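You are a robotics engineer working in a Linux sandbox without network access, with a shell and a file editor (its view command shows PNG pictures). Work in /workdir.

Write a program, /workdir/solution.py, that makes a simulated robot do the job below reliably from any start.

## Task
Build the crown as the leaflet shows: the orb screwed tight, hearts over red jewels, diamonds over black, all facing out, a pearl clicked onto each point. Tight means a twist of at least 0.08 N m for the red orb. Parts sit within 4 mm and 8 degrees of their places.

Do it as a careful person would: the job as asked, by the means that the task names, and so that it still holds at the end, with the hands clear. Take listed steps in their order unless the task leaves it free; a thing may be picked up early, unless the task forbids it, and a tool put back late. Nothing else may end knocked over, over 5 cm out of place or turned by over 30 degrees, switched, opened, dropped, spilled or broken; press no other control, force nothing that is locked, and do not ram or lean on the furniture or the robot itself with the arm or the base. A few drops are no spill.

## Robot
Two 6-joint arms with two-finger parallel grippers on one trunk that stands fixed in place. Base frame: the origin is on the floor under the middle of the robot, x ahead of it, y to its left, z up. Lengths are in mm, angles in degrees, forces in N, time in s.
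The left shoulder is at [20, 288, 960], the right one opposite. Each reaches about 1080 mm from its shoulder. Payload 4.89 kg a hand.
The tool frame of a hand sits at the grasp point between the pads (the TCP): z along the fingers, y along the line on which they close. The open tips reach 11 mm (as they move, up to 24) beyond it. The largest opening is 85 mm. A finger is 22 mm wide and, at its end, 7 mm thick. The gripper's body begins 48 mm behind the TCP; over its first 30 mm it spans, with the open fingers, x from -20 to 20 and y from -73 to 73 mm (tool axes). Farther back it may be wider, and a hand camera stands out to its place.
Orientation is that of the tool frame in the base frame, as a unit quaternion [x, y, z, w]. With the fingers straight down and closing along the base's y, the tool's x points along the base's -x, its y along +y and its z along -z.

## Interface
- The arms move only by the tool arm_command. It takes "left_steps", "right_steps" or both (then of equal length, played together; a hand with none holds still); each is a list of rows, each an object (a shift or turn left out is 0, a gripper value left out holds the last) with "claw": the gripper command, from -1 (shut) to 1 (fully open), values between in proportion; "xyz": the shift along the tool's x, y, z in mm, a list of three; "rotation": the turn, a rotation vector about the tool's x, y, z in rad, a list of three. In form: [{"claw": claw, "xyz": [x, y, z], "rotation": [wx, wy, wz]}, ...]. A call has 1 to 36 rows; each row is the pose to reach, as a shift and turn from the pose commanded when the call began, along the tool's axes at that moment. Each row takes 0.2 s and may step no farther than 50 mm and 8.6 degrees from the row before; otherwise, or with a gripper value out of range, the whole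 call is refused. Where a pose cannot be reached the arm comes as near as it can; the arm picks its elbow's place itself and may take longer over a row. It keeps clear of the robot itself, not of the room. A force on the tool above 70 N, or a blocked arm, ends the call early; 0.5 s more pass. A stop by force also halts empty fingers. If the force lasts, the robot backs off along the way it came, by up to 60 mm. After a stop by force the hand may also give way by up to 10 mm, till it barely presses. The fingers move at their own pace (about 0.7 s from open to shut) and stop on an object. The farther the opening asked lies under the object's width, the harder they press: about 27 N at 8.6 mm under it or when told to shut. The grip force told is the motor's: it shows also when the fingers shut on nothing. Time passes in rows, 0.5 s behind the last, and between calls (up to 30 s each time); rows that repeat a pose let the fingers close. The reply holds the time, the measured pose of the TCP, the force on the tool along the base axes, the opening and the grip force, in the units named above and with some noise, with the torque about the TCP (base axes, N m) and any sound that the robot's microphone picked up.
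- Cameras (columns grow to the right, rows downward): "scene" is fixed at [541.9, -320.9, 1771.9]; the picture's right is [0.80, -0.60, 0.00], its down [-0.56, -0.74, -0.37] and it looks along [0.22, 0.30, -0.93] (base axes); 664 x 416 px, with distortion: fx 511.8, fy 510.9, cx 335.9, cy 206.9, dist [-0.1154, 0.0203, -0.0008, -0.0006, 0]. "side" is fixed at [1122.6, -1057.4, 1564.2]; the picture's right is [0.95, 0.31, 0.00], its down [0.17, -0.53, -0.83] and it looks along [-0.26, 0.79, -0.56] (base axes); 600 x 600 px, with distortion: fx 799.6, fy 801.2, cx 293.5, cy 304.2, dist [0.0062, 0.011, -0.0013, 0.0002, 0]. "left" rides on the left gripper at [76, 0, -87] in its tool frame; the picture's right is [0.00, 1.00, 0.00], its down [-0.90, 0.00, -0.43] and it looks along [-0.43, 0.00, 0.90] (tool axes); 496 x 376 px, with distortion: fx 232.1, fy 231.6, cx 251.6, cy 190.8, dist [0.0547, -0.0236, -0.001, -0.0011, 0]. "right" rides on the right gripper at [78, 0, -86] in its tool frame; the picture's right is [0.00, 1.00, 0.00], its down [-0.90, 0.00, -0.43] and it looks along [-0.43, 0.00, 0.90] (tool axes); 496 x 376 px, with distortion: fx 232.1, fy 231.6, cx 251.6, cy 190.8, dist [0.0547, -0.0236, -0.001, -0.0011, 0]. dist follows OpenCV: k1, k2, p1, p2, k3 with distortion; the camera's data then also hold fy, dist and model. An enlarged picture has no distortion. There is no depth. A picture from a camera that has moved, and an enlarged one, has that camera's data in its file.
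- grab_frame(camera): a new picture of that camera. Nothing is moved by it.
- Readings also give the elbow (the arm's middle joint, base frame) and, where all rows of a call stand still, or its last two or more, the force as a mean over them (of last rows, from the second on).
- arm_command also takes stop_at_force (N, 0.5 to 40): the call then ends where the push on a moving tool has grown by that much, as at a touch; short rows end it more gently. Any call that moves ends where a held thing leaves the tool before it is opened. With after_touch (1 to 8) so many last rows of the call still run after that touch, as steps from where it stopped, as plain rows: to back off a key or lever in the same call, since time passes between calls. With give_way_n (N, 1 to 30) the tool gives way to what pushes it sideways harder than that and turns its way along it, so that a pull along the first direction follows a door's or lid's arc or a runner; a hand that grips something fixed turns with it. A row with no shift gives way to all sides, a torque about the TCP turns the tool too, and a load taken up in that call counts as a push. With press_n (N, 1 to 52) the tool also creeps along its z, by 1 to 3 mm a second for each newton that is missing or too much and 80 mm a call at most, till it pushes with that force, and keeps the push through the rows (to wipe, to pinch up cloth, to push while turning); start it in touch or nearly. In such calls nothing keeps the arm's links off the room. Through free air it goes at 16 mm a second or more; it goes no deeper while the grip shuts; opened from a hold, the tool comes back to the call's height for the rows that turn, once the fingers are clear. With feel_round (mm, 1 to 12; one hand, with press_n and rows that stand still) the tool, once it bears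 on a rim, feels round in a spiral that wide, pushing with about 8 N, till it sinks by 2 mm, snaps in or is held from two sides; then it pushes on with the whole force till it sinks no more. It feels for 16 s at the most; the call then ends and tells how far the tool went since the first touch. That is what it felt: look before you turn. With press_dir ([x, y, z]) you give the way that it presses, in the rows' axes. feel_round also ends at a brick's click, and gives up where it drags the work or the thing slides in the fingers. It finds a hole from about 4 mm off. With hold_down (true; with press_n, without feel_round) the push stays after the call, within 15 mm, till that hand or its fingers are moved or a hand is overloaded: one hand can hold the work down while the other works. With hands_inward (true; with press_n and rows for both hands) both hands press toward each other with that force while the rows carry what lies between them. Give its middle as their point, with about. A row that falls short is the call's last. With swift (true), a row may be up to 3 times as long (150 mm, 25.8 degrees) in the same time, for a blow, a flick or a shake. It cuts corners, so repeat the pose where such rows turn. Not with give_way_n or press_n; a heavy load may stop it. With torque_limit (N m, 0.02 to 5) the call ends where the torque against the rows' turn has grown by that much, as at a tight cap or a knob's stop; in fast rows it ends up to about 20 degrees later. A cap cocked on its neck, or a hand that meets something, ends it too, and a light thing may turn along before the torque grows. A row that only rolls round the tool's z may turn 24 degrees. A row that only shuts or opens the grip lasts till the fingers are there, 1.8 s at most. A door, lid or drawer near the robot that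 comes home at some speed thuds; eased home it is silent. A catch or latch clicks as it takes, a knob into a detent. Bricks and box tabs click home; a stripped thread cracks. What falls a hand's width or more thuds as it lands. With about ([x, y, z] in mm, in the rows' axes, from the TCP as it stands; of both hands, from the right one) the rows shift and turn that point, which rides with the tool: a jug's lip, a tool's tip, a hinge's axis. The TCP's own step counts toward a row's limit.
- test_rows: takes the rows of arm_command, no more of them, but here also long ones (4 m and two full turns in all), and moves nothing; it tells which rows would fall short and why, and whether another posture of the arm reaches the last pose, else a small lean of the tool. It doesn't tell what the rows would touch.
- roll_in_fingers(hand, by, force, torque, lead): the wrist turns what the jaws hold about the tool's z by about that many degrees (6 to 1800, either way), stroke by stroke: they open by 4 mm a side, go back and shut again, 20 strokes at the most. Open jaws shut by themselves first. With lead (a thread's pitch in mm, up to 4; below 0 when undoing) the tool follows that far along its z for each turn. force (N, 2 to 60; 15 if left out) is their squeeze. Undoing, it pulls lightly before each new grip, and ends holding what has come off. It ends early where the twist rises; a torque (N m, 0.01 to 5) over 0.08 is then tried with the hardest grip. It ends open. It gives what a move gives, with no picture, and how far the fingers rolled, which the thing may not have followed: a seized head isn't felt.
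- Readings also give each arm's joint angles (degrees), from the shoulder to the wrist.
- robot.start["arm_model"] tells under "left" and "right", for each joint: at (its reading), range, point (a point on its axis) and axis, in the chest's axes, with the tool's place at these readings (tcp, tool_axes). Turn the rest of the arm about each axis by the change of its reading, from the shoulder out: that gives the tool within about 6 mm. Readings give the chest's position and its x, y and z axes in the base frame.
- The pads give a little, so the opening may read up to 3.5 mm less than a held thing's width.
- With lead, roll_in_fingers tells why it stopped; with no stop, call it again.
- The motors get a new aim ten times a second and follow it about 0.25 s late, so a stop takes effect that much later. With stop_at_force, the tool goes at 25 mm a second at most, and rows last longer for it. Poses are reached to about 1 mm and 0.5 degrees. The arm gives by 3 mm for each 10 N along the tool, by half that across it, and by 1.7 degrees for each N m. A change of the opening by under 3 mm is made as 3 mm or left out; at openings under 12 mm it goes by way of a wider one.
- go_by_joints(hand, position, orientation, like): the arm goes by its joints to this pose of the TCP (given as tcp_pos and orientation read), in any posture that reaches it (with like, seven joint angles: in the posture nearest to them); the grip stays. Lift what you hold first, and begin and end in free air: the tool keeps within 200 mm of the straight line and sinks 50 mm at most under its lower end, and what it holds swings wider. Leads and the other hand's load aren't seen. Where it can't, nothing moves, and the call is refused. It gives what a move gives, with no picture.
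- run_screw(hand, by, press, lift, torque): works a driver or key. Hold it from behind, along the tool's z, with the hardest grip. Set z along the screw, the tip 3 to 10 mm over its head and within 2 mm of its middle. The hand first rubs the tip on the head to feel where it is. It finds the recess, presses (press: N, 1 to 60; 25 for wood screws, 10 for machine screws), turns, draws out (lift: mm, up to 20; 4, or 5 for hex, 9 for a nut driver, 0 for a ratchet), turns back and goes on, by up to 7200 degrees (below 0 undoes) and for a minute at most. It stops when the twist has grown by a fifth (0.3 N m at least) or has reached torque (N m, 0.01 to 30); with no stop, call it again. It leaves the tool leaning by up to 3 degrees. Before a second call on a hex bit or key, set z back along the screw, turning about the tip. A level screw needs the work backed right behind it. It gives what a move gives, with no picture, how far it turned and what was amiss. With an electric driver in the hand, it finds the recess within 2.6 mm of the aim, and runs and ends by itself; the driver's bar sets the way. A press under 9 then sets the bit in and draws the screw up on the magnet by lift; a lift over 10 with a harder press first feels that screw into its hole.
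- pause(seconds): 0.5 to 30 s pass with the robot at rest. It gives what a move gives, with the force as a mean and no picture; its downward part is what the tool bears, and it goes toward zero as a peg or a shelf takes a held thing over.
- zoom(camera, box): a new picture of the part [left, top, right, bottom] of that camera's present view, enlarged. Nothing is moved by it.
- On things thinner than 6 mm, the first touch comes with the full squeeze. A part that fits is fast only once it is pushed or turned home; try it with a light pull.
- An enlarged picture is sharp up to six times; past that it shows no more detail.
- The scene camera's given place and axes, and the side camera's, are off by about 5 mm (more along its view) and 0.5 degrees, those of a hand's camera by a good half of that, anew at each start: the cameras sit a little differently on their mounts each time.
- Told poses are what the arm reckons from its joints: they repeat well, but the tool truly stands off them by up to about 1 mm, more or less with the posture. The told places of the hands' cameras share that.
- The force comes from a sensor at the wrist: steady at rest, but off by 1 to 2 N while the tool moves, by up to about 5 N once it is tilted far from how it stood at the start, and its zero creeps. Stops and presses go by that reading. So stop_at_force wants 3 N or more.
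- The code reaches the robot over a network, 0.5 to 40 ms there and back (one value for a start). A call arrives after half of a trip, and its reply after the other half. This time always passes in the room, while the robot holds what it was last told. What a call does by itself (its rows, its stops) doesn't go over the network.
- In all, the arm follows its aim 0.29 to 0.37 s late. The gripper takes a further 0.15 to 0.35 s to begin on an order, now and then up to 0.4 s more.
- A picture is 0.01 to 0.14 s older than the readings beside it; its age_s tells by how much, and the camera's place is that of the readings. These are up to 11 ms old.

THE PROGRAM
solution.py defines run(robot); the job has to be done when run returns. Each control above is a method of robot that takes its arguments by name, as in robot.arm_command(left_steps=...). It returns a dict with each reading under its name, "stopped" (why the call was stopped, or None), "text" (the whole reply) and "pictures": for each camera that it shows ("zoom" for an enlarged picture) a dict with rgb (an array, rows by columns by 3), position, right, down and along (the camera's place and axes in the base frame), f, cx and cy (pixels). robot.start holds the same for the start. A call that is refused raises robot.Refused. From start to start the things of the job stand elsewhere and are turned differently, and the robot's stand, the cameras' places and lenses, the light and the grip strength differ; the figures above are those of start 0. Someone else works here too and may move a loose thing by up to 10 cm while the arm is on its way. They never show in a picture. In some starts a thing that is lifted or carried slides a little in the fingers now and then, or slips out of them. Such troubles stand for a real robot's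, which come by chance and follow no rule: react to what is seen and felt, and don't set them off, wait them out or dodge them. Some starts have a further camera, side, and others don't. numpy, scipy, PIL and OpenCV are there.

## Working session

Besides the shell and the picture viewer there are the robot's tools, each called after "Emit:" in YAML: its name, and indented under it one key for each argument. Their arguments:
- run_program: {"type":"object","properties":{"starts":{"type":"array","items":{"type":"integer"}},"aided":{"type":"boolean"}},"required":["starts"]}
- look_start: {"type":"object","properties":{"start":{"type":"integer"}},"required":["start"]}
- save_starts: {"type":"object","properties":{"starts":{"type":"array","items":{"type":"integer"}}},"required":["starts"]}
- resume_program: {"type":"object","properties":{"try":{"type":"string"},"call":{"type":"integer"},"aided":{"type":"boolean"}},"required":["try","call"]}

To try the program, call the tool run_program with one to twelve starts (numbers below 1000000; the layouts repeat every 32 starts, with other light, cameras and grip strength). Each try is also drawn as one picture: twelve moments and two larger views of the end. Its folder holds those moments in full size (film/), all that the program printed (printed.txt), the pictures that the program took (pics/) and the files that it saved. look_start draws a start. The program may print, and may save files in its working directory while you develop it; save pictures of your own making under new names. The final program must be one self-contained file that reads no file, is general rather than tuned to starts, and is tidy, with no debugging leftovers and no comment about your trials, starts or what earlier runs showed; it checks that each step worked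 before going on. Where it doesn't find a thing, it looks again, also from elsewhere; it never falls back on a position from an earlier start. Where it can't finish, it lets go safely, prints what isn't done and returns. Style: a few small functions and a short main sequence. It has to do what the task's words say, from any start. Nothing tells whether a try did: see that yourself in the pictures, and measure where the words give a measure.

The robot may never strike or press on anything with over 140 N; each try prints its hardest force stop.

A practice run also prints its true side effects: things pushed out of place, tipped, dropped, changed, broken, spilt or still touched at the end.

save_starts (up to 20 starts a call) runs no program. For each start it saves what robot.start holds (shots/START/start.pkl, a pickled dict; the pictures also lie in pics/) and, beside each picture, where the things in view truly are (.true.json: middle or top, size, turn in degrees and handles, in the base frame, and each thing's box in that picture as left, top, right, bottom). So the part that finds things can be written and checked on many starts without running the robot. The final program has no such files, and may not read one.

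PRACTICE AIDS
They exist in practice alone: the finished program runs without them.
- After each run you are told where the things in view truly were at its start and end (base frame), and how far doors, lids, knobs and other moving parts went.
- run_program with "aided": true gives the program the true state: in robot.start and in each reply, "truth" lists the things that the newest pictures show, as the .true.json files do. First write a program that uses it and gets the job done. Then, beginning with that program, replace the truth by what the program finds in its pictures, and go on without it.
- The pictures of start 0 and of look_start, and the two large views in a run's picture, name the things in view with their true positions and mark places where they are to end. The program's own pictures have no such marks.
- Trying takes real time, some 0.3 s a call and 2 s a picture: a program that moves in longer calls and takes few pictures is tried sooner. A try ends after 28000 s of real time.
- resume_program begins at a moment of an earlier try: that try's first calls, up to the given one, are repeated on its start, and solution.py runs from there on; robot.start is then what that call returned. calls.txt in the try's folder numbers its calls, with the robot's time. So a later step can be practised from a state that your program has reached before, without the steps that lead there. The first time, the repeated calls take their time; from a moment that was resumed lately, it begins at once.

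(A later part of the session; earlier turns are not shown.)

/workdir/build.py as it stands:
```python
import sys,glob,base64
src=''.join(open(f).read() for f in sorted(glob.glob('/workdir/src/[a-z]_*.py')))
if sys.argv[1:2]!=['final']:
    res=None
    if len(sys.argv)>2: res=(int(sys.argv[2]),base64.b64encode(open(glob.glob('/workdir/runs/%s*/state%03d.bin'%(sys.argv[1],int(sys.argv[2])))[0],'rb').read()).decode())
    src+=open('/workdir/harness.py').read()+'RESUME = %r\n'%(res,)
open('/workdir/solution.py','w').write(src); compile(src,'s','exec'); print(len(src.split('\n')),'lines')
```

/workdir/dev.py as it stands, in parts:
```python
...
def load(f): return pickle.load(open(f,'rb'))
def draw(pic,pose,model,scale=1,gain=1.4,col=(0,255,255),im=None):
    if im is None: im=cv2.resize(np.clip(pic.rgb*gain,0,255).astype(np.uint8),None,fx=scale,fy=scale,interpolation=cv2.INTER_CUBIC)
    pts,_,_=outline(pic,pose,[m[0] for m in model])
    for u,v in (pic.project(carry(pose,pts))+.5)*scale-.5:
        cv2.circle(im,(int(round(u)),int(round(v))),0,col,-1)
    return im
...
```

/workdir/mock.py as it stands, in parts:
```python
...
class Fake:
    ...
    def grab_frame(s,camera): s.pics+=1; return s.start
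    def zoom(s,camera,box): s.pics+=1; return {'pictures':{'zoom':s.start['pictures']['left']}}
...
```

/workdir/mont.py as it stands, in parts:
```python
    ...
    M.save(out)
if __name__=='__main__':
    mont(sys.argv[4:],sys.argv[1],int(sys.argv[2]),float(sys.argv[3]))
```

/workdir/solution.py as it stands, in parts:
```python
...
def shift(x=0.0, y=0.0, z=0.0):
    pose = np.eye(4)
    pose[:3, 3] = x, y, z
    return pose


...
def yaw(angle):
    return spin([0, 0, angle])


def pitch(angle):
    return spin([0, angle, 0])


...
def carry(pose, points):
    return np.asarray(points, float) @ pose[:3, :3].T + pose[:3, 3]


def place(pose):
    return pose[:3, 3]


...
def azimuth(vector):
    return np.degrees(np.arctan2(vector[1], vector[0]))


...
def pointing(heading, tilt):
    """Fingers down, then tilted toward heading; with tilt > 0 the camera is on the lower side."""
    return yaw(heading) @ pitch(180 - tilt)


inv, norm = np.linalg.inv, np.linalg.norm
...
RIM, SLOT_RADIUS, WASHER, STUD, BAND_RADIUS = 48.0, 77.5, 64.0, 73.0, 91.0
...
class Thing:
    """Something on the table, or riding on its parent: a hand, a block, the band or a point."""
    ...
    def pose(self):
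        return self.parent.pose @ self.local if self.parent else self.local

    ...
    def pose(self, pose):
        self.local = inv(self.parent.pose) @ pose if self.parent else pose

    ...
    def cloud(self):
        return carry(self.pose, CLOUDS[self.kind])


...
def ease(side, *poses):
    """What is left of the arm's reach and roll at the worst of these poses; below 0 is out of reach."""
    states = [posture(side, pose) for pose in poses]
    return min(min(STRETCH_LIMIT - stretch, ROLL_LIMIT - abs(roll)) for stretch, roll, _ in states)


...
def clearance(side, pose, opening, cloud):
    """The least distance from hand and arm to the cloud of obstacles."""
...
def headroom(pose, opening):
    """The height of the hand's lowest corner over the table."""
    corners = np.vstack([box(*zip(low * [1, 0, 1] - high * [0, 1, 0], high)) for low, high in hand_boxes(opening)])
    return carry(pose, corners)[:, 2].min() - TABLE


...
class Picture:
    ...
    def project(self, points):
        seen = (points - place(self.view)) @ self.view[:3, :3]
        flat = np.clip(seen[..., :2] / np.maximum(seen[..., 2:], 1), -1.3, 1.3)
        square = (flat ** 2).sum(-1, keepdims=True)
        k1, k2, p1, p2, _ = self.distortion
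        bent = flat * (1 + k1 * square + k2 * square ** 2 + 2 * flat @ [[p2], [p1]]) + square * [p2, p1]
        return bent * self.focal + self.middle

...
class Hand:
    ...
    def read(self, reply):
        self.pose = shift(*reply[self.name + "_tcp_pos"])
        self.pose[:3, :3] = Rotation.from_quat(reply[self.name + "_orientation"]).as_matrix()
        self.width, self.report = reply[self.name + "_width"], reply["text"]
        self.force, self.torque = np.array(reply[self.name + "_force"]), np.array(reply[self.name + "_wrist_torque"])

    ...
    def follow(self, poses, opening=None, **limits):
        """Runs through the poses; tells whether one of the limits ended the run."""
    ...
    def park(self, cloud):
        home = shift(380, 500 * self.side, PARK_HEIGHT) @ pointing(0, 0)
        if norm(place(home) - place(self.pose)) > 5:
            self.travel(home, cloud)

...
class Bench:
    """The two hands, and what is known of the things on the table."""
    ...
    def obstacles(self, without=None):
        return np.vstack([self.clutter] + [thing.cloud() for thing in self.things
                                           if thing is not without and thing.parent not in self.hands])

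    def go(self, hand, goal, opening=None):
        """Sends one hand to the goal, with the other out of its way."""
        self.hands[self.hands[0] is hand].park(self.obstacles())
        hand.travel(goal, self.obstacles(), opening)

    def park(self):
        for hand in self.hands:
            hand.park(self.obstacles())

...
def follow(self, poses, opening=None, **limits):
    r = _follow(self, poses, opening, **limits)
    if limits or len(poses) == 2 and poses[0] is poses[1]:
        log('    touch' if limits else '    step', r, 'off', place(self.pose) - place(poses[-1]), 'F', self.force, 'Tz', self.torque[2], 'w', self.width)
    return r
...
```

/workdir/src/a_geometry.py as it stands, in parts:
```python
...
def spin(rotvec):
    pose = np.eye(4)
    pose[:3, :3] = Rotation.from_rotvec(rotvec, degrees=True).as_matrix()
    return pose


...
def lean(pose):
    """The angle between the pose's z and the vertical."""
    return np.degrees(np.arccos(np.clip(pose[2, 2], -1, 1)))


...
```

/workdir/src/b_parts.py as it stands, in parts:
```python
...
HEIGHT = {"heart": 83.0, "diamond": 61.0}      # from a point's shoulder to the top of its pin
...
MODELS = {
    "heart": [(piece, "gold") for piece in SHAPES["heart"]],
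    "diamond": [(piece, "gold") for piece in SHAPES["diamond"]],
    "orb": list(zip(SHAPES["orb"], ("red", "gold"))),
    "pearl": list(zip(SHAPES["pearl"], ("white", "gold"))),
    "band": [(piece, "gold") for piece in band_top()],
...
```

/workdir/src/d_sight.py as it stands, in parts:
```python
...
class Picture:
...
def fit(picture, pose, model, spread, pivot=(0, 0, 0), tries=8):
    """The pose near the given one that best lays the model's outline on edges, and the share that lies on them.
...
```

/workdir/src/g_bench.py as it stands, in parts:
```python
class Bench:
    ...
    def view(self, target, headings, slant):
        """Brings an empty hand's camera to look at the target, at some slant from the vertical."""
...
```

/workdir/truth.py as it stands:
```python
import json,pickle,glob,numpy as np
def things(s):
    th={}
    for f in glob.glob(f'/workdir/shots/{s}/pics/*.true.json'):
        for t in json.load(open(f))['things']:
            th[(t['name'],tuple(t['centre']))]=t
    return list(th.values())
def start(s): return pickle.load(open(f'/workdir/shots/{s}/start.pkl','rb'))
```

View /workdir/start0/pics/000_side.png

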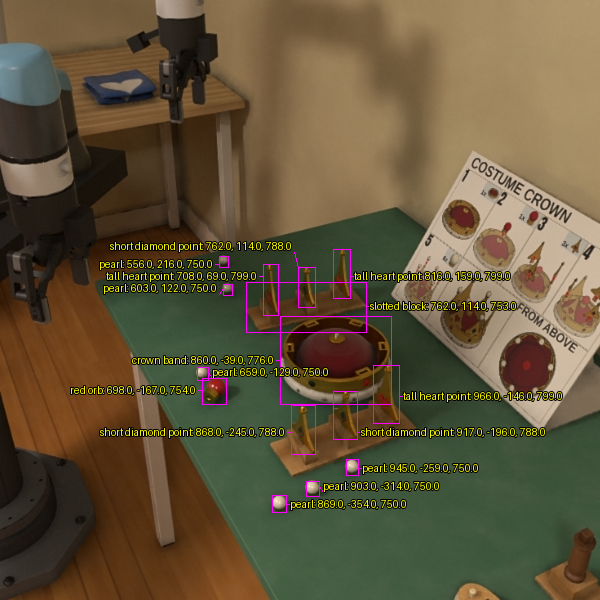

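```bash
cd /workdir; python3 build.py; ls runs; cat runs/013*/printed.txt | head -40
```

```text
1188 lines
003_start0
004_start0
005_start3
006_start3
007_start25
008_start25
009_start25
010_start25
011_start25
012_start25
013_start3
[3 8]     fit001_calibrate_pads q 0.87 d [-0.1 -1.1  2.1] [-0.1 -0.1  0.1]  0.4s
[4 8]     fit002_calibrate_pads q 0.86 d [ 1.2 -0.3 -2.9] [-0.  -0.   0.1]  0.4s
[4 8] == survey; left: o s h h h d d d p p p p p p
[8 16]     fit003_find_band_band q 0.46 d [  7.1 -12.5  -3.8] [ 0.1 -0.  -0.2] err [ 3.2 -2.5 -3.3] dyaw 47.8 lean 0.1/0 1.4s
[8 16]     fit004_find_band_band q 0.66 d [ 0.  -0.  -0.1] [-0.  -0.  -0.5] err [ 3.2 -2.5 -3.4] dyaw -59.7 lean 0.2/0 0.2s
Traceback (most recent call last):
  File "solution.py", line 1180, in run
    _run(robot)
    ~~~~^^^^^^^
  File "solution.py", line 1074, in run
    bench.survey()
    ~~~~~~~~~~~~^^
  File "solution.py", line 1170, in survey
    _survey(self)
    ~~~~~~~^^^^^^
  File "solution.py", line 712, in survey
    self.meet_band()
    ~~~~~~~~~~~~~~^^
  File "solution.py", line 725, in meet_band
    self.inspect_band(band)
    ~~~~~~~~~~~~~~~~~^^^^^^
  File "solution.py", line 758, in inspect_band
    read_jewels(find_band(hand, band, 10), band)
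    ~~~~~~~~~~~^^^^^^^^^^^^^^^^^^^^^^^^^^^^^^^^^
  File "solution.py", line 589, in read_jewels
    jewel = slot_pose(band.pose, index) @ shift(12, 0, -14)
            ^^^^^^^^^
NameError: name 'slot_pose' is not defined
```

Emit:
run_program:
  starts: [3]
  aided: true

```text
start 3: the program ran to its end; ended at 231 s after 131 calls; force stops 0; side effects: crown orb is still touched; picture: runs/014_start3/film.png
truly, at the start (base frame, mm): crown band middle [734.0, 4.0, 776.0], turned 162.0 degrees; tall heart point middle [729.0, 201.0, 799.0], turned -86.0 degrees; short diamond point middle [708.0, -166.0, 788.0], turned -97.0 degrees; tall heart point middle [869.0, 210.0, 799.0], turned -86.0 degrees; short diamond point middle [799.0, 206.0, 788.0], turned -86.0 degrees; tall heart point middle [847.0, -184.0, 799.0], turned -97.0 degrees; short diamond point middle [777.0, -175.0, 788.0], turned -97.0 degrees; pearl middle [848.0, 336.0, 750.0], turned 122.0 degrees; pearl middle [812.0, -364.0, 750.0], turned 85.0 degrees; pearl middle [650.0, 233.0, 750.0], turned -12.0 degrees; pearl middle [899.0, 44.0, 750.0], turned -33.0 degrees; pearl middle [751.0, 384.0, 750.0], turned 17.0 degrees; pearl middle [665.0, -331.0, 750.0], turned 151.0 degrees; red orb middle [951.0, -294.0, 754.0], turned 20.0 degrees; slotted block middle [777.0, -175.0, 753.0], turned -97.0 degrees; rib section middle [688.0, -521.0, 754.0], turned -82.0 degrees
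truly, at the end (base frame, mm): crown band middle [734.0, 4.0, 776.0], turned 162.0 degrees; tall heart point middle [729.0, 201.0, 799.0], turned -86.0 degrees; short diamond point middle [708.0, -166.0, 788.0], turned -97.0 degrees; tall heart point middle [869.0, 210.0, 799.0], turned -86.0 degrees; short diamond point middle [799.0, 206.0, 788.0], turned -86.0 degrees; tall heart point middle [847.0, -184.0, 799.0], turned -97.0 degrees; short diamond point middle [777.0, -175.0, 788.0], turned -97.0 degrees; pearl middle [848.0, 336.0, 750.0], turned 122.0 degrees; pearl middle [812.0, -364.0, 750.0], turned 85.0 degrees; pearl middle [650.0, 233.0, 750.0], turned -12.0 degrees; pearl middle [899.0, 44.0, 750.0], turned -33.0 degrees; pearl middle [751.0, 384.0, 750.0], turned 17.0 degrees; pearl middle [665.0, -331.0, 750.0], turned 151.0 degrees; red orb middle [372.0, -496.0, 1079.0], turned 155.0 degrees
and_band q 0.45 d [-0.   0.  -0.1] [-0.1  0.  -1. ] err [-0.1  1.3 -1.6] dyaw -0.1 lean 0.3/0 0.2s
[107 202]     fit046_find_held_orb q 0.29 d [-0.1  0.   0.1] [-0.1  0.5  0. ] err [ 1.1 -2.6  2. ] dyaw 0.0 lean 0.9/3 0.3s
[109 205]   ! ["stopped in row 4 (right hand): the force on the tool changed by as much as was asked; the commanded pose now lies on the row's lin"]
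[109 205]     touch True off [-0.3 -0.  14.3] F [ 1.3 -1.6  2.1] Tz 0.1 w 28.4
[112 208]     fit047_find_band_band q 0.42 d [-0.1  0.1 -1.7] [-0.2  0.  -0. ] err [-0.   1.1 -1.2] dyaw -0.1 lean 0.2/0 0.4s
[112 208]     fit048_find_band_band q 0.42 d [-0.   0.  -0.1] [-0.1  0.1 -1. ] err [-0.   1.1 -1.3] dyaw -0.1 lean 0.4/0 0.2s
[113 208]     fit049_find_held_orb q 0.28 d [ 0.1 -0.  -0. ] [ 0.2 -0.6  0. ] err [ 0.9 -2.9  3.3] dyaw 0.0 lean 0.4/2 0.2s
[115 211]   ! ["stopped in row 4 (right hand): the force on the tool changed by as much as was asked; the commanded pose now lies on the row's lin"]
[115 211]     touch True off [ 0.4 -0.5 14.4] F [ 0.6 -0.9  1.7] Tz 0.1 w 28.4
[118 213]     fit050_find_band_band q 0.43 d [ 0.2  0.7 -1.9] [-0.2  0.   0. ] err [-0.4  1.3 -1.4] dyaw -0.1 lean 0.2/0 0.4s
[118 213]     fit051_find_band_band q 0.43 d [-0.  -0.  -0.1] [-0.2  0.1 -1. ] err [-0.4  1.3 -1.5] dyaw -0.1 lean 0.4/0 0.2s
[119 213]     fit052_find_held_orb q 0.30 d [-0.1  0.   0. ] [-0.2  0.6  0. ] err [ 1.1 -2.8  2.5] dyaw 0.0 lean 1.0/3 0.3s
[121 216]   ! ["stopped in row 4 (right hand): the force on the tool changed by as much as was asked; the commanded pose now lies on the row's lin"]
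[121 216]     touch True off [ 0.1 -0.4 14.7] F [ 1.9 -1.7  0.8] Tz 0.16 w 28.4
[124 219]     fit053_find_band_band q 0.43 d [ 0.2 -0.2 -2.1] [-0.4  0.  -0.1] err [ 0.2  1.3 -1.6] dyaw -0.1 lean 0.4/0 0.4s
[124 219]     fit054_find_band_band q 0.43 d [-0.   0.  -0.1] [-0.2  0.1 -1. ] err [ 0.2  1.2 -1.7] dyaw -0.1 lean 0.5/0 0.2s
[125 219]     fit055_find_held_orb q 0.27 d [ 0. -0.  0.] [ 0.2 -0.3  0. ] err [ 1.2 -3.   2.5] dyaw 0.0 lean 0.4/3 0.2s
[127 222]   ! ["stopped in row 4 (right hand): the force on the tool changed by as much as was asked; the commanded pose now lies on the row's lin"]
[127 222]     touch True off [-0.1 -0.1 15.6] F [ 1.6 -1.8  1.9] Tz 0.12 w 28.4
Trouble: the orb does not go home
Not done: ['orb', 'screw', 'heart', 'heart', 'heart', 'diamond', 'diamond', 'diamond', 'pearl', 'pearl', 'pearl', 'pearl', 'pearl', 'pearl']
[131 232]   changed: [('red orb', [372, -496, 1079], 155, 54)]
```

```bash
cd /workdir; head -42 runs/014*/printed.txt | cut -c1-200; ls runs/014*/ | head -30
```

```text
[3 8]     fit001_calibrate_pads q 0.87 d [-0.1 -1.1  2.1] [-0.1 -0.1  0.1]  0.4s
[4 8]     fit002_calibrate_pads q 0.86 d [ 1.2 -0.3 -2.9] [-0.  -0.   0.1]  0.4s
[4 8] == survey; left: o s h h h d d d p p p p p p
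[8 16]     fit003_find_band_band q 0.46 d [  7.2 -12.7  -3.7] [ 0.1 -0.  -0.2] err [ 3.2 -2.7 -3.2] dyaw 47.8 lean 0.1/0 1.3s
[8 16]     fit004_find_band_band q 0.66 d [ 0.  -0.1 -0.1] [-0.  -0.1 -0.6] err [ 3.3 -2.8 -3.4] dyaw -59.8 lean 0.1/0 0.2s
[10 21]     fit005_inspect_block_block q 0.83 d [-5.2  5.7  0.5] [ 0.  -0.   0.2] err [ 0.7 -0.3  1. ] dyaw 0.2 lean 0.0/0 0.3s
[10 21] read_block 
[10 21]   -> [('heart', -176), ('diamond', -176), ('heart', -176)] 0.0s
[15 33]     fit006_inspect_block_block q 0.83 d [ 3.8 -4.7  0.8] [-0.   0.   0.7] err [ 1.2 -0.5  1.3] dyaw -0.3 lean 0.0/0 0.2s
[15 33] read_block 
[15 33]   -> [('heart', 173), ('diamond', 173)] 0.0s
[15 33]   spare [('o', 949, -300), ('p', 757, 379), ('p', 907, 37), ('p', 855, 331), ('p', 671, -338), ('p', 819, -372), ('p', 655, 227)] 2216
[15 33] take 0.09 right orb at [ 949.3 -300.7  755. ] tilt 15 roll 1 -> [737.2   1.2 823.1] tilt 15 roll -11
[17 37]     fit007_find_ball_part q 0.28 d [ 2.2 -0.2 -3.7] [ 0. -0.  0.]  0.1s
[17 37]     fit008_find_ball_orb q 0.39 d [-1.9 -1.6  1.4] [7.6 1.8 0. ] err [-0.1  0.3  2.6] dyaw 0.0 lean 84.4/83 0.1s
[17 37]   -> (False, 46.4) 0.2s
[17 37] take -0.54 right orb at [ 947.2 -295.3  757. ] tilt 30 roll -148 -> [737.2   1.2 823.1] tilt 55 roll 52
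[20 46]     fit009_find_ball_part q 0.48 d [-0.2  0.  -1.1] [-0. -0. -0.]  0.1s
[20 46]     fit010_find_ball_orb q 0.46 d [-4.1 -0.   0.2] [-1.7 -1.  -0. ] err [-0.9 -0.6  4.5] dyaw 0.0 lean 81.6/83 0.1s
[24 52]   -> (True, 29.2) 0.2s
[24 52] put_on orb [737.2   1.2 823.1]
[29 68]     fit011_find_band_band q 0.44 d [ 2.8  4.5 -1.9] [-0.4  0.2 -0.3] err [-0.1  1.3 -1.4] dyaw -0.0 lean 0.4/0 0.4s
[29 68]     fit012_find_band_band q 0.44 d [-0.   0.  -0.1] [-0.  0. -1.] err [-0.1  1.3 -1.5] dyaw -0.0 lean 0.5/0 0.2s
[30 68]     fit013_find_held_orb q 0.23 d [ 0.4 -0.  -0.4] [ 2.7 -5.5  0. ] err [ 1.  -1.4  2.1] dyaw 0.0 lean 6.1/3 0.3s
Trouble: the orb is not where it was expected
[30 68] == survey; left: o s h h h d d d p p p p p p
[33 78]   changed: [('red orb', [376, -500, 1077], 163, 52)]
[33 78]   spare [('o', 380, -501), ('p', 757, 379), ('p', 907, 37), ('p', 855, 331), ('p', 671, -338), ('p', 819, -372), ('p', 655, 227)] 2151
[33 78] put_on orb [733.6   5.6 825. ]
[36 86]     fit014_find_band_band q 0.38 d [-1.8 -1.9 -1.7] [ 0.1 -0.4  0.1] err [ 1.4 -1.2 -1.2] dyaw 0.1 lean 0.4/0 0.4s
[36 86]     fit015_find_band_band q 0.39 d [ 0.  -0.  -0.2] [ 0.1 -0.2  2. ] err [ 1.5 -1.1 -1.4] dyaw 0.1 lean 0.6/0 0.2s
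[37 86]     fit016_find_held_orb q 0.18 d [-0.9  0.2 -0.4] [-2.5 -7.6  0. ] err [0.1 1.9 2.7] dyaw 0.0 lean 8.4/3 0.3s
Trouble: the orb is not where it was expected
[37 86] == survey; left: o s h h h d d d p p p p p p
[40 93]   changed: []
[40 93]   spare [('o', 378, -499), ('p', 757, 379), ('p', 907, 37), ('p', 855, 331), ('p', 671, -338), ('p', 819, -372), ('p', 655, 227)] 2153
[40 93] put_on orb [735.5   2.4 825.1]
[43 104]     fit017_find_band_band q 0.42 d [ 1.1  1.9 -1.7] [-0.4  0.1 -0.2] err [ 0.1  0.8 -1.2] dyaw -0.1 lean 0.5/0 0.4s
[43 104]     fit018_find_band_band q 0.42 d [-0.   0.  -0.1] [-0.1  0.  -1. ] err [ 0.1  0.8 -1.3] dyaw -0.2 lean 0.6/0 0.2s
[44 104]     fit019_find_held_orb q 0.23 d [-1.4 -0.2 -0.5] [ 3.  -2.2 -0. ] err [ 1.4 -3.2  2.5] dyaw 0.0 lean 4.0/4 0.2s
Trouble: the orb is not where it was expected
[44 104] == survey; left: o s h h h d d d p p p p p p
calls.txt
film
film.png
fit001_calibrate_pads.pkl
fit002_calibrate_pads.pkl
fit003_find_band_band.pkl
fit004_find_band_band.pkl
fit005_inspect_block_block.pkl
fit006_inspect_block_block.pkl
fit007_find_ball_part.pkl
fit008_find_ball_orb.pkl
fit009_find_ball_part.pkl
fit010_find_ball_orb.pkl
fit011_find_band_band.pkl
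fit012_find_band_band.pkl
fit013_find_held_orb.pkl
fit014_find_band_band.pkl
fit015_find_band_band.pkl
fit016_find_held_orb.pkl
fit017_find_band_band.pkl
fit018_find_band_band.pkl
fit019_find_held_orb.pkl
fit020_find_band_band.pkl
fit021_find_band_band.pkl
fit022_find_held_orb.pkl
fit023_find_band_band.pkl
fit024_find_band_band.pkl
fit025_find_held_orb.pkl
fit026_find_band_band.pkl
fit027_find_band_band.pkl
```

```bash
cd /workdir; cat mont.py; cat > vf.py <<'E'
from dev import *
# usage: vf.py RUN n n n ...   shows the fits (cyan: result; magenta: start guess if -g)
def getfit(run,n):
    f=glob.glob('/workdir/runs/%s*/fit%03d_*.pkl'%(run,int(n)))[0]; d=load(f); p=Picture(d['data']); p.view=d['view']; d['pic']=p; d['name']=os.path.basename(f); return d
def show(d,size=480,guess=False,pose=None,none=False):
    p=d['pic']; sc=size/max(p.rgb.shape[:2]); m=MODELS.get(d['kind']) or MODELS['pearl'][:1]
    im=cv2.resize(np.clip(p.rgb*1.3,0,255).astype(np.uint8),None,fx=sc,fy=sc,interpolation=cv2.INTER_AREA if sc<1 else cv2.INTER_CUBIC)
    if guess: draw(p,d['pose'],m,sc,col=(255,0,255),im=im)
    if not none: draw(p,d['out'] if pose is None else pose,m,sc,im=im)
    cv2.putText(im,d['name'][3:-4]+' %.2f'%d['share'],(2,12),0,.4,(255,255,255)); return im
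def sheet(ims,cols=3,f='/workdir/v/a.png'):
    H=max(i.shape[0] for i in ims); W=max(i.shape[1] for i in ims); rows=(len(ims)+cols-1)//cols
    out=np.zeros((rows*H,min(cols,len(ims))*W,3),np.uint8)
    for k,i in enumerate(ims): out[k//cols*H:k//cols*H+i.shape[0],k%cols*W:k%cols*W+i.shape[1]]=i
    cv2.imwrite(f,out[...,::-1])
if __name__=='__main__':
    a=[x for x in sys.argv[2:] if x[0]!='-']; size=next((int(x[2:]) for x in sys.argv if x.startswith('-s')),420)
    sheet([show(getfit(sys.argv[1],n),size,'-g' in sys.argv,none='-n' in sys.argv) for n in a],max(1,1300//size))
E
python3 vf.py 014 4 6 8 10 12 13
```

```text
import sys,numpy as np
from PIL import Image, ImageDraw
def mont(files,out,cols=3,scale=1.0,labels=None):
    ims=[Image.open(f).convert('RGB') if isinstance(f,str) else Image.fromarray(f) for f in files]
    ims=[i.resize((int(i.width*scale),int(i.height*scale)),Image.LANCZOS) for i in ims]
    w=max(i.width for i in ims);h=max(i.height for i in ims)
    rows=(len(ims)+cols-1)//cols
    M=Image.new('RGB',(w*cols,h*rows))
    d=ImageDraw.Draw(M)
    for k,i in enumerate(ims):
        M.paste(i,(k%cols*w,k//cols*h))
        t=labels[k] if labels else (files[k][-30:] if isinstance(files[k],str) else str(k))
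        d.text((k%cols*w+3,k//cols*h+3),t,fill=(255,255,0))
    M.save(out)
if __name__=='__main__':
    mont(sys.argv[4:],sys.argv[1],int(sys.argv[2]),float(sys.argv[3]))
```

View /workdir/v/a.png

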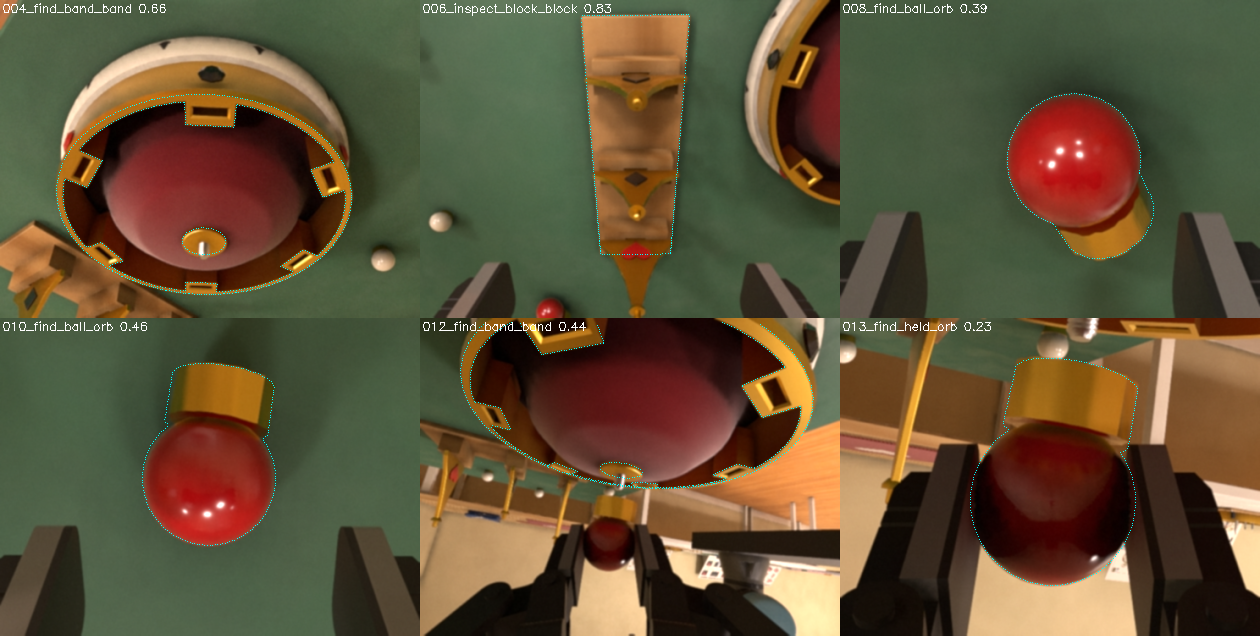

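```bash
cd /workdir; python3 - <<'E'
from vf import *
d=getfit('014',4); print(d['pic'].rgb.shape,d['pic'].focal,d['view'], {k:v for k,v in d['data'].items() if k!='rgb'})
for t in d['truth']: print(t)
sheet([show(d,1000)],1)
E
```

```text
(375, 496, 3) [500.8 500.8] [[  0.7    0.42   0.57 600.16]
 [  0.71  -0.41  -0.57 146.79]
 [ -0.     0.81  -0.59 955.68]
 [  0.     0.     0.     1.  ]] {'position': array([600.8, 144.9, 953.8]), 'right': array([ 0.7 ,  0.71, -0.  ]), 'down': array([ 0.42, -0.42,  0.81]), 'along': array([ 0.57, -0.57, -0.59]), 'f': 500.8, 'cx': 253.0, 'cy': 299.0, 'age_s': 0.111}
{'name': 'crown band', 'centre': [734.0, 4.0, 776.0], 'size': [182.0, 182.0, 73.0], 'yaw': 162.0, 'tilt': 0, 'foot_top_z': [740.0, 813.0]}
{'name': 'tall heart point', 'centre': [729.0, 201.0, 799.0], 'size': [66.0, 11.0, 105.0], 'yaw': -86.0, 'tilt': 0, 'foot_top_z': [747.0, 852.0]}
{'name': 'short diamond point', 'centre': [708.0, -166.0, 788.0], 'size': [66.0, 11.0, 83.0], 'yaw': -97.0, 'tilt': 0, 'foot_top_z': [747.0, 830.0]}
{'name': 'tall heart point', 'centre': [869.0, 210.0, 799.0], 'size': [66.0, 11.0, 105.0], 'yaw': -86.0, 'tilt': 0, 'foot_top_z': [747.0, 852.0]}
{'name': 'short diamond point', 'centre': [799.0, 206.0, 788.0], 'size': [66.0, 11.0, 83.0], 'yaw': -86.0, 'tilt': 0, 'foot_top_z': [747.0, 830.0]}
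{'name': 'tall heart point', 'centre': [847.0, -184.0, 799.0], 'size': [66.0, 11.0, 105.0], 'yaw': -97.0, 'tilt': 0, 'foot_top_z': [747.0, 852.0]}
{'name': 'short diamond point', 'centre': [777.0, -175.0, 788.0], 'size': [66.0, 11.0, 83.0], 'yaw': -97.0, 'tilt': 0, 'foot_top_z': [747.0, 830.0]}
{'name': 'pearl', 'centre': [848.0, 336.0, 750.0], 'size': [18.0, 18.0, 20.0], 'yaw': 122.0, 'tilt': 0, 'foot_top_z': [740.0, 760.0]}
{'name': 'pearl', 'centre': [812.0, -364.0, 750.0], 'size': [18.0, 18.0, 20.0], 'yaw': 85.0, 'tilt': 0, 'foot_top_z': [740.0, 760.0]}
{'name': 'pearl', 'centre': [650.0, 233.0, 750.0], 'size': [18.0, 18.0, 20.0], 'yaw': -12.0, 'tilt': 0, 'foot_top_z': [740.0, 760.0]}
{'name': 'pearl', 'centre': [899.0, 44.0, 750.0], 'size': [18.0, 18.0, 20.0], 'yaw': -33.0, 'tilt': 0, 'foot_top_z': [740.0, 760.0]}
{'name': 'pearl', 'centre': [751.0, 384.0, 750.0], 'size': [18.0, 18.0, 20.0], 'yaw': 17.0, 'tilt': 0, 'foot_top_z': [740.0, 760.0]}
{'name': 'pearl', 'centre': [665.0, -331.0, 750.0], 'size': [18.0, 18.0, 20.0], 'yaw': 151.0, 'tilt': 0, 'foot_top_z': [740.0, 760.0]}
{'name': 'red orb', 'centre': [951.0, -294.0, 754.0], 'size': [30.0, 30.0, 38.0], 'yaw': 20.0, 'tilt': 83, 'foot_top_z': [737.0, 771.0]}
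{'name': 'slotted block', 'centre': [799.0, 206.0, 753.0], 'size': [72.0, 210.0, 27.0], 'yaw': -86.0, 'tilt': 0, 'foot_top_z': [740.0, 767.0]}
{'name': 'slotted block', 'centre': [777.0, -175.0, 753.0], 'size': [72.0, 210.0, 27.0], 'yaw': -97.0, 'tilt': 0, 'foot_top_z': [740.0, 767.0]}
```

View /workdir/v/a.png

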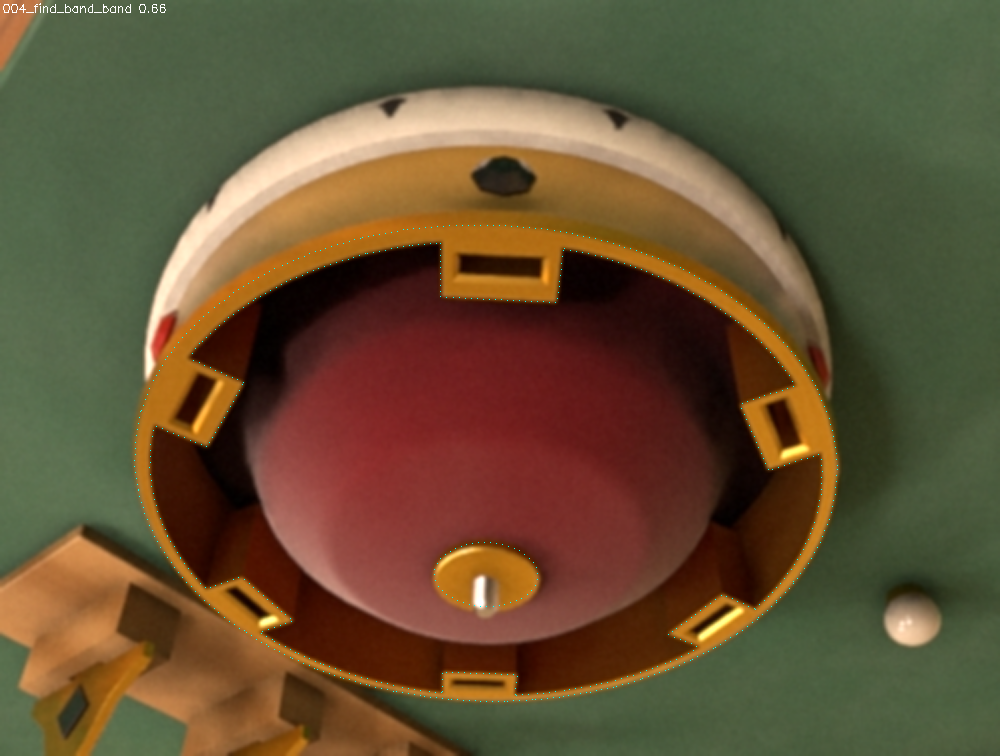

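```bash
cd /workdir; cat > cal_run.py <<'E'

import pickle
def run(robot):
    bench=Bench(robot); out=[]
    bench.park()
    T=robot.grab_frame(camera='scene')['truth']
    W=[]
    for t in T:
        c=np.array(t['centre']); n=t['name']
        if 'point' in n: W.append(Thing('heart' if 'heart' in n else 'diamond',shift(c[0],c[1],769)@yaw(t['yaw']-90)))
        if 'crown' in n: W.append(Thing('band',shift(c[0],c[1],740)@yaw(t['yaw']+30)))
        if n=='pearl': W.append(Thing('pearl',shift(c[0],c[1],751)))
        if 'orb' in n: W.append(Thing('orb',shift(c[0],c[1],755)@yaw(t['yaw']+180)@shift(4)@pitch(82.5)))
        if 'slotted' in n: W.append(Thing('block',shift(c[0],c[1],740)@yaw(t['yaw']-90)))
    bench.things=W; bench.band=[t for t in W if t.kind=='band'][0]
    def shot(hand,thing,pts,margin):
        hand.lens.view=hand.pose@hand.mount
        px=hand.lens.project(np.vstack([np.add(pts,c) for c in margin*np.r_[np.eye(3),-np.eye(3)]]))
        lo,hi=np.clip(px.min(0),0,(496,376)),np.clip(px.max(0),0,(496,376))
        r=robot.zoom(camera=hand.name,box=np.r_[lo,hi].round().astype(int).tolist())
        out.append(dict(hand=hand.name,tool=hand.pose.copy(),mount=hand.mount,data=r['pictures']['zoom'],kind=thing.kind if thing else 'pads',pose=thing.pose if thing else hand.pose.copy(),id=W.index(thing) if thing else -1,width=hand.width))
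        pickle.dump(out,open('cal.pkl','wb'))
    def see(hand,thing,target,heading,slant,dist,aim=20,opening=85):
        tool=pointing(heading,slant-aim); eye=target-dist*pointing(heading,slant)[:3,2]
        tool=shift(*(eye-place(tool@hand.mount)))@tool
        if ease(hand.side,tool)<0 or clearance(hand.side,tool,opening,bench.obstacles())<12 or headroom(tool,opening)<10: print('skip',hand.name,thing.kind,heading,slant,dist); return
        try: bench.go(hand,tool,opening)
        except Trouble as e: print(e); return
        hand.follow([hand.aim]*2)
        shot(hand,thing,thing.cloud()[::7],8)
    for hand in bench.hands:
        shot(hand,None,carry(hand.pose,np.vstack([p for p,_ in MODELS['pads']])),8)
        b=bench.band; c=carry(b.pose,[0,0,RIM])
        for heading,slant,dist in ((0,0,380),(0,0,200),(90,10,200),(-90,10,200),(-90,25,180),(0,25,180),(90,25,180),(0,48,250),(0,48,170),(0,48,380)):
            see(hand,b,c,heading,slant,dist,aim=20 if dist>190 else 28)
        p=min([t for t in W if t.kind=='pearl'],key=lambda t:norm(place(t.pose)-[650,300*hand.side,740]))
        for heading,slant,dist in ((0,0,150),(0,35,150),(90,35,150),(-90,35,150),(0,60,170)):
            see(hand,p,place(p.pose),heading,slant,dist,aim=35)
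        for k in ('heart','diamond'):
            p=min([t for t in W if t.kind==k],key=lambda t:norm(place(t.pose)-[650,250*hand.side,740])); a=azimuth(-p.pose[:3,0])
            for heading,slant,dist in ((a,65,170),(a+40,50,170),(a+90,20,180),(a-90,20,180)):
                see(hand,p,carry(p.pose,[0,0,40]),heading,slant,dist,aim=35)
        p=[t for t in W if t.kind=='orb'][0]
        if place(p.pose)[1]*hand.side>0:
            for heading,slant,dist in ((0,0,150),(0,35,150),(90,25,150),(-90,25,150),(0,60,170)):
                see(hand,p,place(p.pose),heading,slant,dist,aim=35)
    bench.park()
E
cat > mk.py <<'E'
import sys,glob
src=''.join(open(f).read() for f in sorted(glob.glob('/workdir/src/[a-z]_*.py')))+open(sys.argv[1]).read()
open('/workdir/solution.py','w').write(src); compile(src,'s','exec')
E
python3 mk.py cal_run.py; python3 - <<'E'
import truth as T, numpy as np
for s in range(32):
    th=T.things(s); b=[t for t in th if 'crown' in t['name']][0]; o=[t for t in th if 'orb' in t['name']]
    print(s,b['centre'][:2],[t['centre'][:2] for t in o],end=' | ')
E
```

```text
0 [860.0, -39.0] [[698.0, -167.0]] | 1 [796.0, -54.0] [[752.0, 218.0]] | 2 [809.0, -77.0] [[668.0, 4.0]] | 3 [734.0, 4.0] [[951.0, -294.0]] | 4 [857.0, -76.0] [[778.0, -417.0]] | 5 [769.0, -62.0] [[558.0, -94.0]] | 6 [868.0, 30.0] [[875.0, -105.0]] | 7 [783.0, -73.0] [[664.0, 206.0]] | 8 [819.0, 54.0] [[641.0, 4.0]] | 9 [913.0, 133.0] [[718.0, 113.0]] | 10 [793.0, 13.0] [[693.0, -236.0]] | 11 [778.0, -95.0] [[527.0, -100.0]] | 12 [763.0, 83.0] [[932.0, 88.0]] | 13 [865.0, 13.0] [[638.0, 20.0]] | 14 [850.0, -140.0] [[734.0, 133.0]] | 15 [898.0, -64.0] [[851.0, -398.0]] | 16 [848.0, -95.0] [[661.0, -135.0]] | 17 [901.0, -23.0] [[710.0, -26.0]] | 18 [788.0, 50.0] [[661.0, -111.0]] | 19 [866.0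, 32.0] [[698.0, -195.0]] | 20 [838.0, -50.0] [[701.0, -245.0]] | 21 [808.0, 64.0] [[854.0, -252.0]] | 22 [839.0, 17.0] [[728.0, -382.0]] | 23 [905.0, -17.0] [[753.0, 325.0]] | 24 [783.0, 25.0] [[630.0, -150.0]] | 25 [791.0, -36.0] [[627.0, -136.0]] | 26 [895.0, -8.0] [[720.0, 65.0]] | 27 [821.0, -24.0] [[652.0, -223.0]] | 28 [923.0, -73.0] [[863.0, -414.0]] | 29 [838.0, -114.0] [[683.0, -30.0]] | 30 [882.0, 6.0] [[904.0, -179.0]] | 31 [876.0, 81.0] [[838.0, -149.0]] | 
```

Emit:
run_program:
  starts: [35,39,50,56]
  aided: true

```text
start 35: the program ran to its end; ended at 302 s after 159 calls; force stops 0; side effects: none; picture: runs/015_start35/film.png
truly, at the start (base frame, mm): crown band middle [734.0, 4.0, 776.0], turned 162.0 degrees; tall heart point middle [729.0, 201.0, 799.0], turned -86.0 degrees; short diamond point middle [708.0, -166.0, 788.0], turned -97.0 degrees; tall heart point middle [869.0, 211.0, 799.0], turned -86.0 degrees; short diamond point middle [799.0, 206.0, 788.0], turned -86.0 degrees; tall heart point middle [847.0, -184.0, 799.0], turned -97.0 degrees; short diamond point middle [777.0, -175.0, 788.0], turned -97.0 degrees; pearl middle [848.0, 337.0, 750.0], turned 123.0 degrees; pearl middle [812.0, -364.0, 750.0], turned 85.0 degrees; pearl middle [650.0, 233.0, 750.0], turned -12.0 degrees; pearl middle [899.0, 44.0, 750.0], turned -33.0 degrees; pearl middle [751.0, 385.0, 750.0], turned 17.0 degrees; pearl middle [665.0, -331.0, 750.0], turned 151.0 degrees; red orb middle [951.0, -293.0, 754.0], turned 20.0 degrees; slotted block middle [799.0, 206.0, 753.0], turned -86.0 degrees; slotted block middle [777.0, -175.0, 753.0], turned -97.0 degrees
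truly, at the end (base frame, mm): crown band middle [734.0, 4.0, 776.0], turned 162.0 degrees; tall heart point middle [729.0, 201.0, 799.0], turned -86.0 degrees; short diamond point middle [708.0, -166.0, 788.0], turned -97.0 degrees; tall heart point middle [869.0, 211.0, 799.0], turned -86.0 degrees; short diamond point middle [799.0, 206.0, 788.0], turned -86.0 degrees; tall heart point middle [847.0, -184.0, 799.0], turned -97.0 degrees; short diamond point middle [777.0, -175.0, 788.0], turned -97.0 degrees; pearl middle [848.0, 337.0, 750.0], turned 123.0 degrees; pearl middle [812.0, -364.0, 750.0], turned 85.0 degrees; pearl middle [650.0, 233.0, 750.0], turned -12.0 degrees; pearl middle [899.0, 44.0, 750.0], turned -33.0 degrees; pearl middle [751.0, 385.0, 750.0], turned 17.0 degrees; pearl middle [665.0, -331.0, 750.0], turned 151.0 degrees; red orb middle [951.0, -293.0, 754.0], turned 20.0 degrees
skip left band 0 0 380
skip left band 0 0 200
skip left pearl 0 0 150
skip left pearl 90 35 150
skip left diamond 4.000000000000012 65 170
skip left diamond 44.000000000000014 50 170
skip right band 0 0 380
skip right band 0 0 200
skip right orb 0 0 150

start 39: the program ran to its end; ended at 298 s after 153 calls; force stops 0; side effects: none; picture: runs/015_start39/film.png
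truly, at the start (base frame, mm): crown band middle [783.0, -73.0, 776.0], turned 71.0 degrees; tall heart point middle [760.0, 98.0, 799.0], turned -91.0 degrees; short diamond point middle [743.0, -296.0, 788.0], turned -85.0 degrees; tall heart point middle [900.0, 96.0, 799.0], turned -91.0 degrees; short diamond point middle [830.0, 97.0, 788.0], turned -91.0 degrees; tall heart point middle [882.0, -283.0, 799.0], turned -85.0 degrees; short diamond point middle [812.0, -289.0, 788.0], turned -85.0 degrees; pearl middle [1009.0, 207.0, 750.0], turned 105.0 degrees; pearl middle [960.0, -320.0, 750.0], turned 122.0 degrees; pearl middle [894.0, 257.0, 750.0], turned -69.0 degrees; pearl middle [1008.0, -23.0, 750.0], turned 177.0 degrees; pearl middle [718.0, 200.0, 750.0], turned 138.0 degrees; pearl middle [877.0, -397.0, 750.0], turned -14.0 degrees; red orb middle [664.0, 206.0, 754.0], turned 29.0 degrees; slotted block middle [812.0, -289.0, 753.0], turned -85.0 degrees; rib section middle [688.0, -571.0, 754.0], turned -82.0 degrees
truly, at the end (base frame, mm): crown band middle [783.0, -73.0, 776.0], turned 71.0 degrees; tall heart point middle [760.0, 98.0, 799.0], turned -91.0 degrees; short diamond point middle [743.0, -296.0, 788.0], turned -85.0 degrees; tall heart point middle [900.0, 96.0, 799.0], turned -91.0 degrees; short diamond point middle [830.0, 97.0, 788.0], turned -91.0 degrees; tall heart point middle [882.0, -283.0, 799.0], turned -85.0 degrees; short diamond point middle [812.0, -289.0, 788.0], turned -85.0 degrees; pearl middle [1009.0, 207.0, 750.0], turned 105.0 degrees; pearl middle [960.0, -320.0, 750.0], turned 122.0 degrees; pearl middle [894.0, 257.0, 750.0], turned -69.0 degrees; pearl middle [1008.0, -23.0, 750.0], turned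 177.0 degrees; pearl middle [718.0, 200.0, 750.0], turned 138.0 degrees; pearl middle [877.0, -397.0, 750.0], turned -14.0 degrees; red orb middle [664.0, 206.0, 754.0], turned 29.0 degrees
skip left band 0 0 380
skip left band 0 0 200
skip left band -90 10 200
skip left pearl 0 0 150
skip left pearl 90 35 150
skip left pearl -90 35 150
skip left diamond -1.000000000000007 65 170
skip left diamond 38.99999999999999 50 170
skip right band 0 0 380
skip right band 0 0 200
skip right pearl 0 0 150

start 50: the program ran to its end; ended at 286 s after 152 calls; force stops 0; side effects: none; picture: runs/015_start50/film.png
truly, at the start (base frame, mm): crown band middle [788.0, 50.0, 776.0], turned 154.0 degrees; tall heart point middle [749.0, 248.0, 799.0], turned -95.0 degrees; short diamond point middle [743.0, -155.0, 788.0], turned -86.0 degrees; tall heart point middle [888.0, 235.0, 799.0], turned -95.0 degrees; short diamond point middle [819.0, 242.0, 788.0], turned -95.0 degrees; tall heart point middle [883.0, -146.0, 799.0], turned -86.0 degrees; short diamond point middle [813.0, -151.0, 788.0], turned -86.0 degrees; pearl middle [989.0, 245.0, 750.0], turned 163.0 degrees; pearl middle [960.0, -318.0, 750.0], turned 88.0 degrees; pearl middle [731.0, 339.0, 750.0], turned 63.0 degrees; pearl middle [844.0, -292.0, 750.0], turned 115.0 degrees; pearl middle [671.0, 228.0, 750.0], turned -137.0 degrees; pearl middle [945.0, -55.0, 750.0], turned -56.0 degrees; red orb middle [661.0, -111.0, 754.0], turned 153.0 degrees; slotted block middle [813.0, -151.0, 753.0], turned -86.0 degrees; rib section middle [688.0, -471.0, 754.0], turned -82.0 degrees
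truly, at the end (base frame, mm): crown band middle [788.0, 50.0, 776.0], turned 154.0 degrees; tall heart point middle [749.0, 248.0, 799.0], turned -95.0 degrees; short diamond point middle [743.0, -155.0, 788.0], turned -86.0 degrees; tall heart point middle [888.0, 235.0, 799.0], turned -95.0 degrees; short diamond point middle [819.0, 242.0, 788.0], turned -95.0 degrees; tall heart point middle [883.0, -146.0, 799.0], turned -86.0 degrees; short diamond point middle [813.0, -151.0, 788.0], turned -86.0 degrees; pearl middle [989.0, 245.0, 750.0], turned 163.0 degrees; pearl middle [960.0, -318.0, 750.0], turned 88.0 degrees; pearl middle [731.0, 339.0, 750.0], turned 63.0 degrees; pearl middle [844.0, -292.0, 750.0], turned 115.0 degrees; pearl middle [671.0, 228.0, 750.0], turned -137.0 degrees; pearl middle [945.0, -55.0, 750.0], turned -56.0 degrees; red orb middle [661.0, -111.0, 754.0], turned 153.0 degrees
skip left band 0 0 380
skip left band 0 0 200
skip left pearl 0 0 150
skip left pearl 90 35 150
skip left pearl -90 35 150
skip left diamond -4.999999999999988 65 170
skip left diamond 35.000000000000014 50 170
skip right band 0 0 380
skip right band 0 0 200
skip right band 90 10 200
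skip right pearl 0 0 150
skip right orb 0 0 150

start 56: the program ran to its end; ended at 297 s after 155 calls; force stops 0; side effects: none; picture: runs/015_start56/film.png
truly, at the start (base frame, mm): crown band middle [783.0, 25.0, 776.0], turned 170.0 degrees; tall heart point middle [748.0, 190.0, 799.0], turned -90.0 degrees; short diamond point middle [716.0, -177.0, 788.0], turned -93.0 degrees; tall heart point middle [888.0, 190.0, 799.0], turned -90.0 degrees; short diamond point middle [818.0, 190.0, 788.0], turned -90.0 degrees; tall heart point middle [856.0, -184.0, 799.0], turned -93.0 degrees; short diamond point middle [786.0, -181.0, 788.0], turned -93.0 degrees; pearl middle [891.0, 272.0, 750.0], turned 125.0 degrees; pearl middle [901.0, -383.0, 750.0], turned -53.0 degrees; pearl middle [657.0, 177.0, 750.0], turned 104.0 degrees; pearl middle [979.0, -119.0, 750.0], turned -133.0 degrees; pearl middle [674.0, 273.0, 750.0], turned 132.0 degrees; pearl middle [742.0, -292.0, 750.0], turned 177.0 degrees; red orb middle [630.0, -150.0, 754.0], turned 84.0 degrees; slotted block middle [818.0, 190.0, 753.0], turned -90.0 degrees; slotted block middle [786.0, -181.0, 753.0], turned -93.0 degrees
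truly, at the end (base frame, mm): crown band middle [783.0, 25.0, 776.0], turned 170.0 degrees; tall heart point middle [748.0, 190.0, 799.0], turned -90.0 degrees; short diamond point middle [716.0, -177.0, 788.0], turned -93.0 degrees; tall heart point middle [888.0, 190.0, 799.0], turned -90.0 degrees; short diamond point middle [818.0, 190.0, 788.0], turned -90.0 degrees; tall heart point middle [856.0, -184.0, 799.0], turned -93.0 degrees; short diamond point middle [786.0, -181.0, 788.0], turned -93.0 degrees; pearl middle [891.0, 272.0, 750.0], turned 125.0 degrees; pearl middle [901.0, -383.0, 750.0], turned -53.0 degrees; pearl middle [657.0, 177.0, 750.0], turned 104.0 degrees; pearl middle [979.0, -119.0, 750.0], turned -133.0 degrees; pearl middle [674.0, 273.0, 750.0], turned 132.0 degrees; pearl middle [742.0, -292.0, 750.0], turned 177.0 degrees; red orb middle [630.0, -150.0, 754.0], turned 84.0 degrees
skip left band 0 0 380
skip left band 0 0 200
skip left pearl 0 0 150
skip left diamond 7.016709298534876e-15 65 170
skip left diamond 40.00000000000001 50 170
skip right band 0 0 380
skip right band 0 0 200
skip right orb 0 0 150
skip right orb 90 25 150
skip right orb -90 25 150
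```

```bash
cd /workdir; ls runs; tail -n 3 runs/01[5-8]*/printed.txt
```

```text
003_start0
004_start0
005_start3
006_start3
007_start25
008_start25
009_start25
010_start25
011_start25
012_start25
013_start3
014_start3
015_start35
015_start39
015_start50
015_start56
==> runs/015_start35/printed.txt <==
skip right band 0 0 380
skip right band 0 0 200
skip right orb 0 0 150

==> runs/015_start39/printed.txt <==
skip right band 0 0 380
skip right band 0 0 200
skip right pearl 0 0 150

==> runs/015_start50/printed.txt <==
skip right band 90 10 200
skip right pearl 0 0 150
skip right orb 0 0 150

==> runs/015_start56/printed.txt <==
skip right orb 0 0 150
skip right orb 90 25 150
skip right orb -90 25 150
```

```bash
cd /workdir; cat > calv.py <<'E'
from vf import *
def calpics():
    out=[]
    for k,f in enumerate(sorted(glob.glob('/workdir/runs/015*/cal.pkl'))):
        for d in load(f):
            d['run']=k; p=Picture(d['data']); p.view=d['tool']@d['mount']; d['pic']=p
            d['slant']=180-lean(p.view@spin([0,0,0])); s=carry(d['pose'],[0,0,20*(d['kind'] in HEIGHT)])-place(p.view); d['slant']=np.degrees(np.arccos(-s[2]/norm(s))); d['dist']=norm(s)
            out.append(d)
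    return out
if __name__=='__main__':
    C=calpics(); print(len(C),collections.Counter(d['kind'] for d in C))
    ims=[]
    for k,n in (('heart',1),('diamond',1),('pearl',2),('orb',2)):
        for d in sorted([d for d in C if d['kind']==k],key=lambda d:-d['slant'])[:n]:
            d['out'],d['share']=fit(d['pic'],d['pose'],MODELS[k],(3,3,3,1,1,1)); d['name']='   %s %d %d....'%(k,d['slant'],d['dist']); ims.append(show(d,450))
    sheet(ims)
E
python3 calv.py
```

```text
170 Counter({'band': 62, 'heart': 32, 'pearl': 29, 'diamond': 24, 'orb': 15, 'pads': 8})
```

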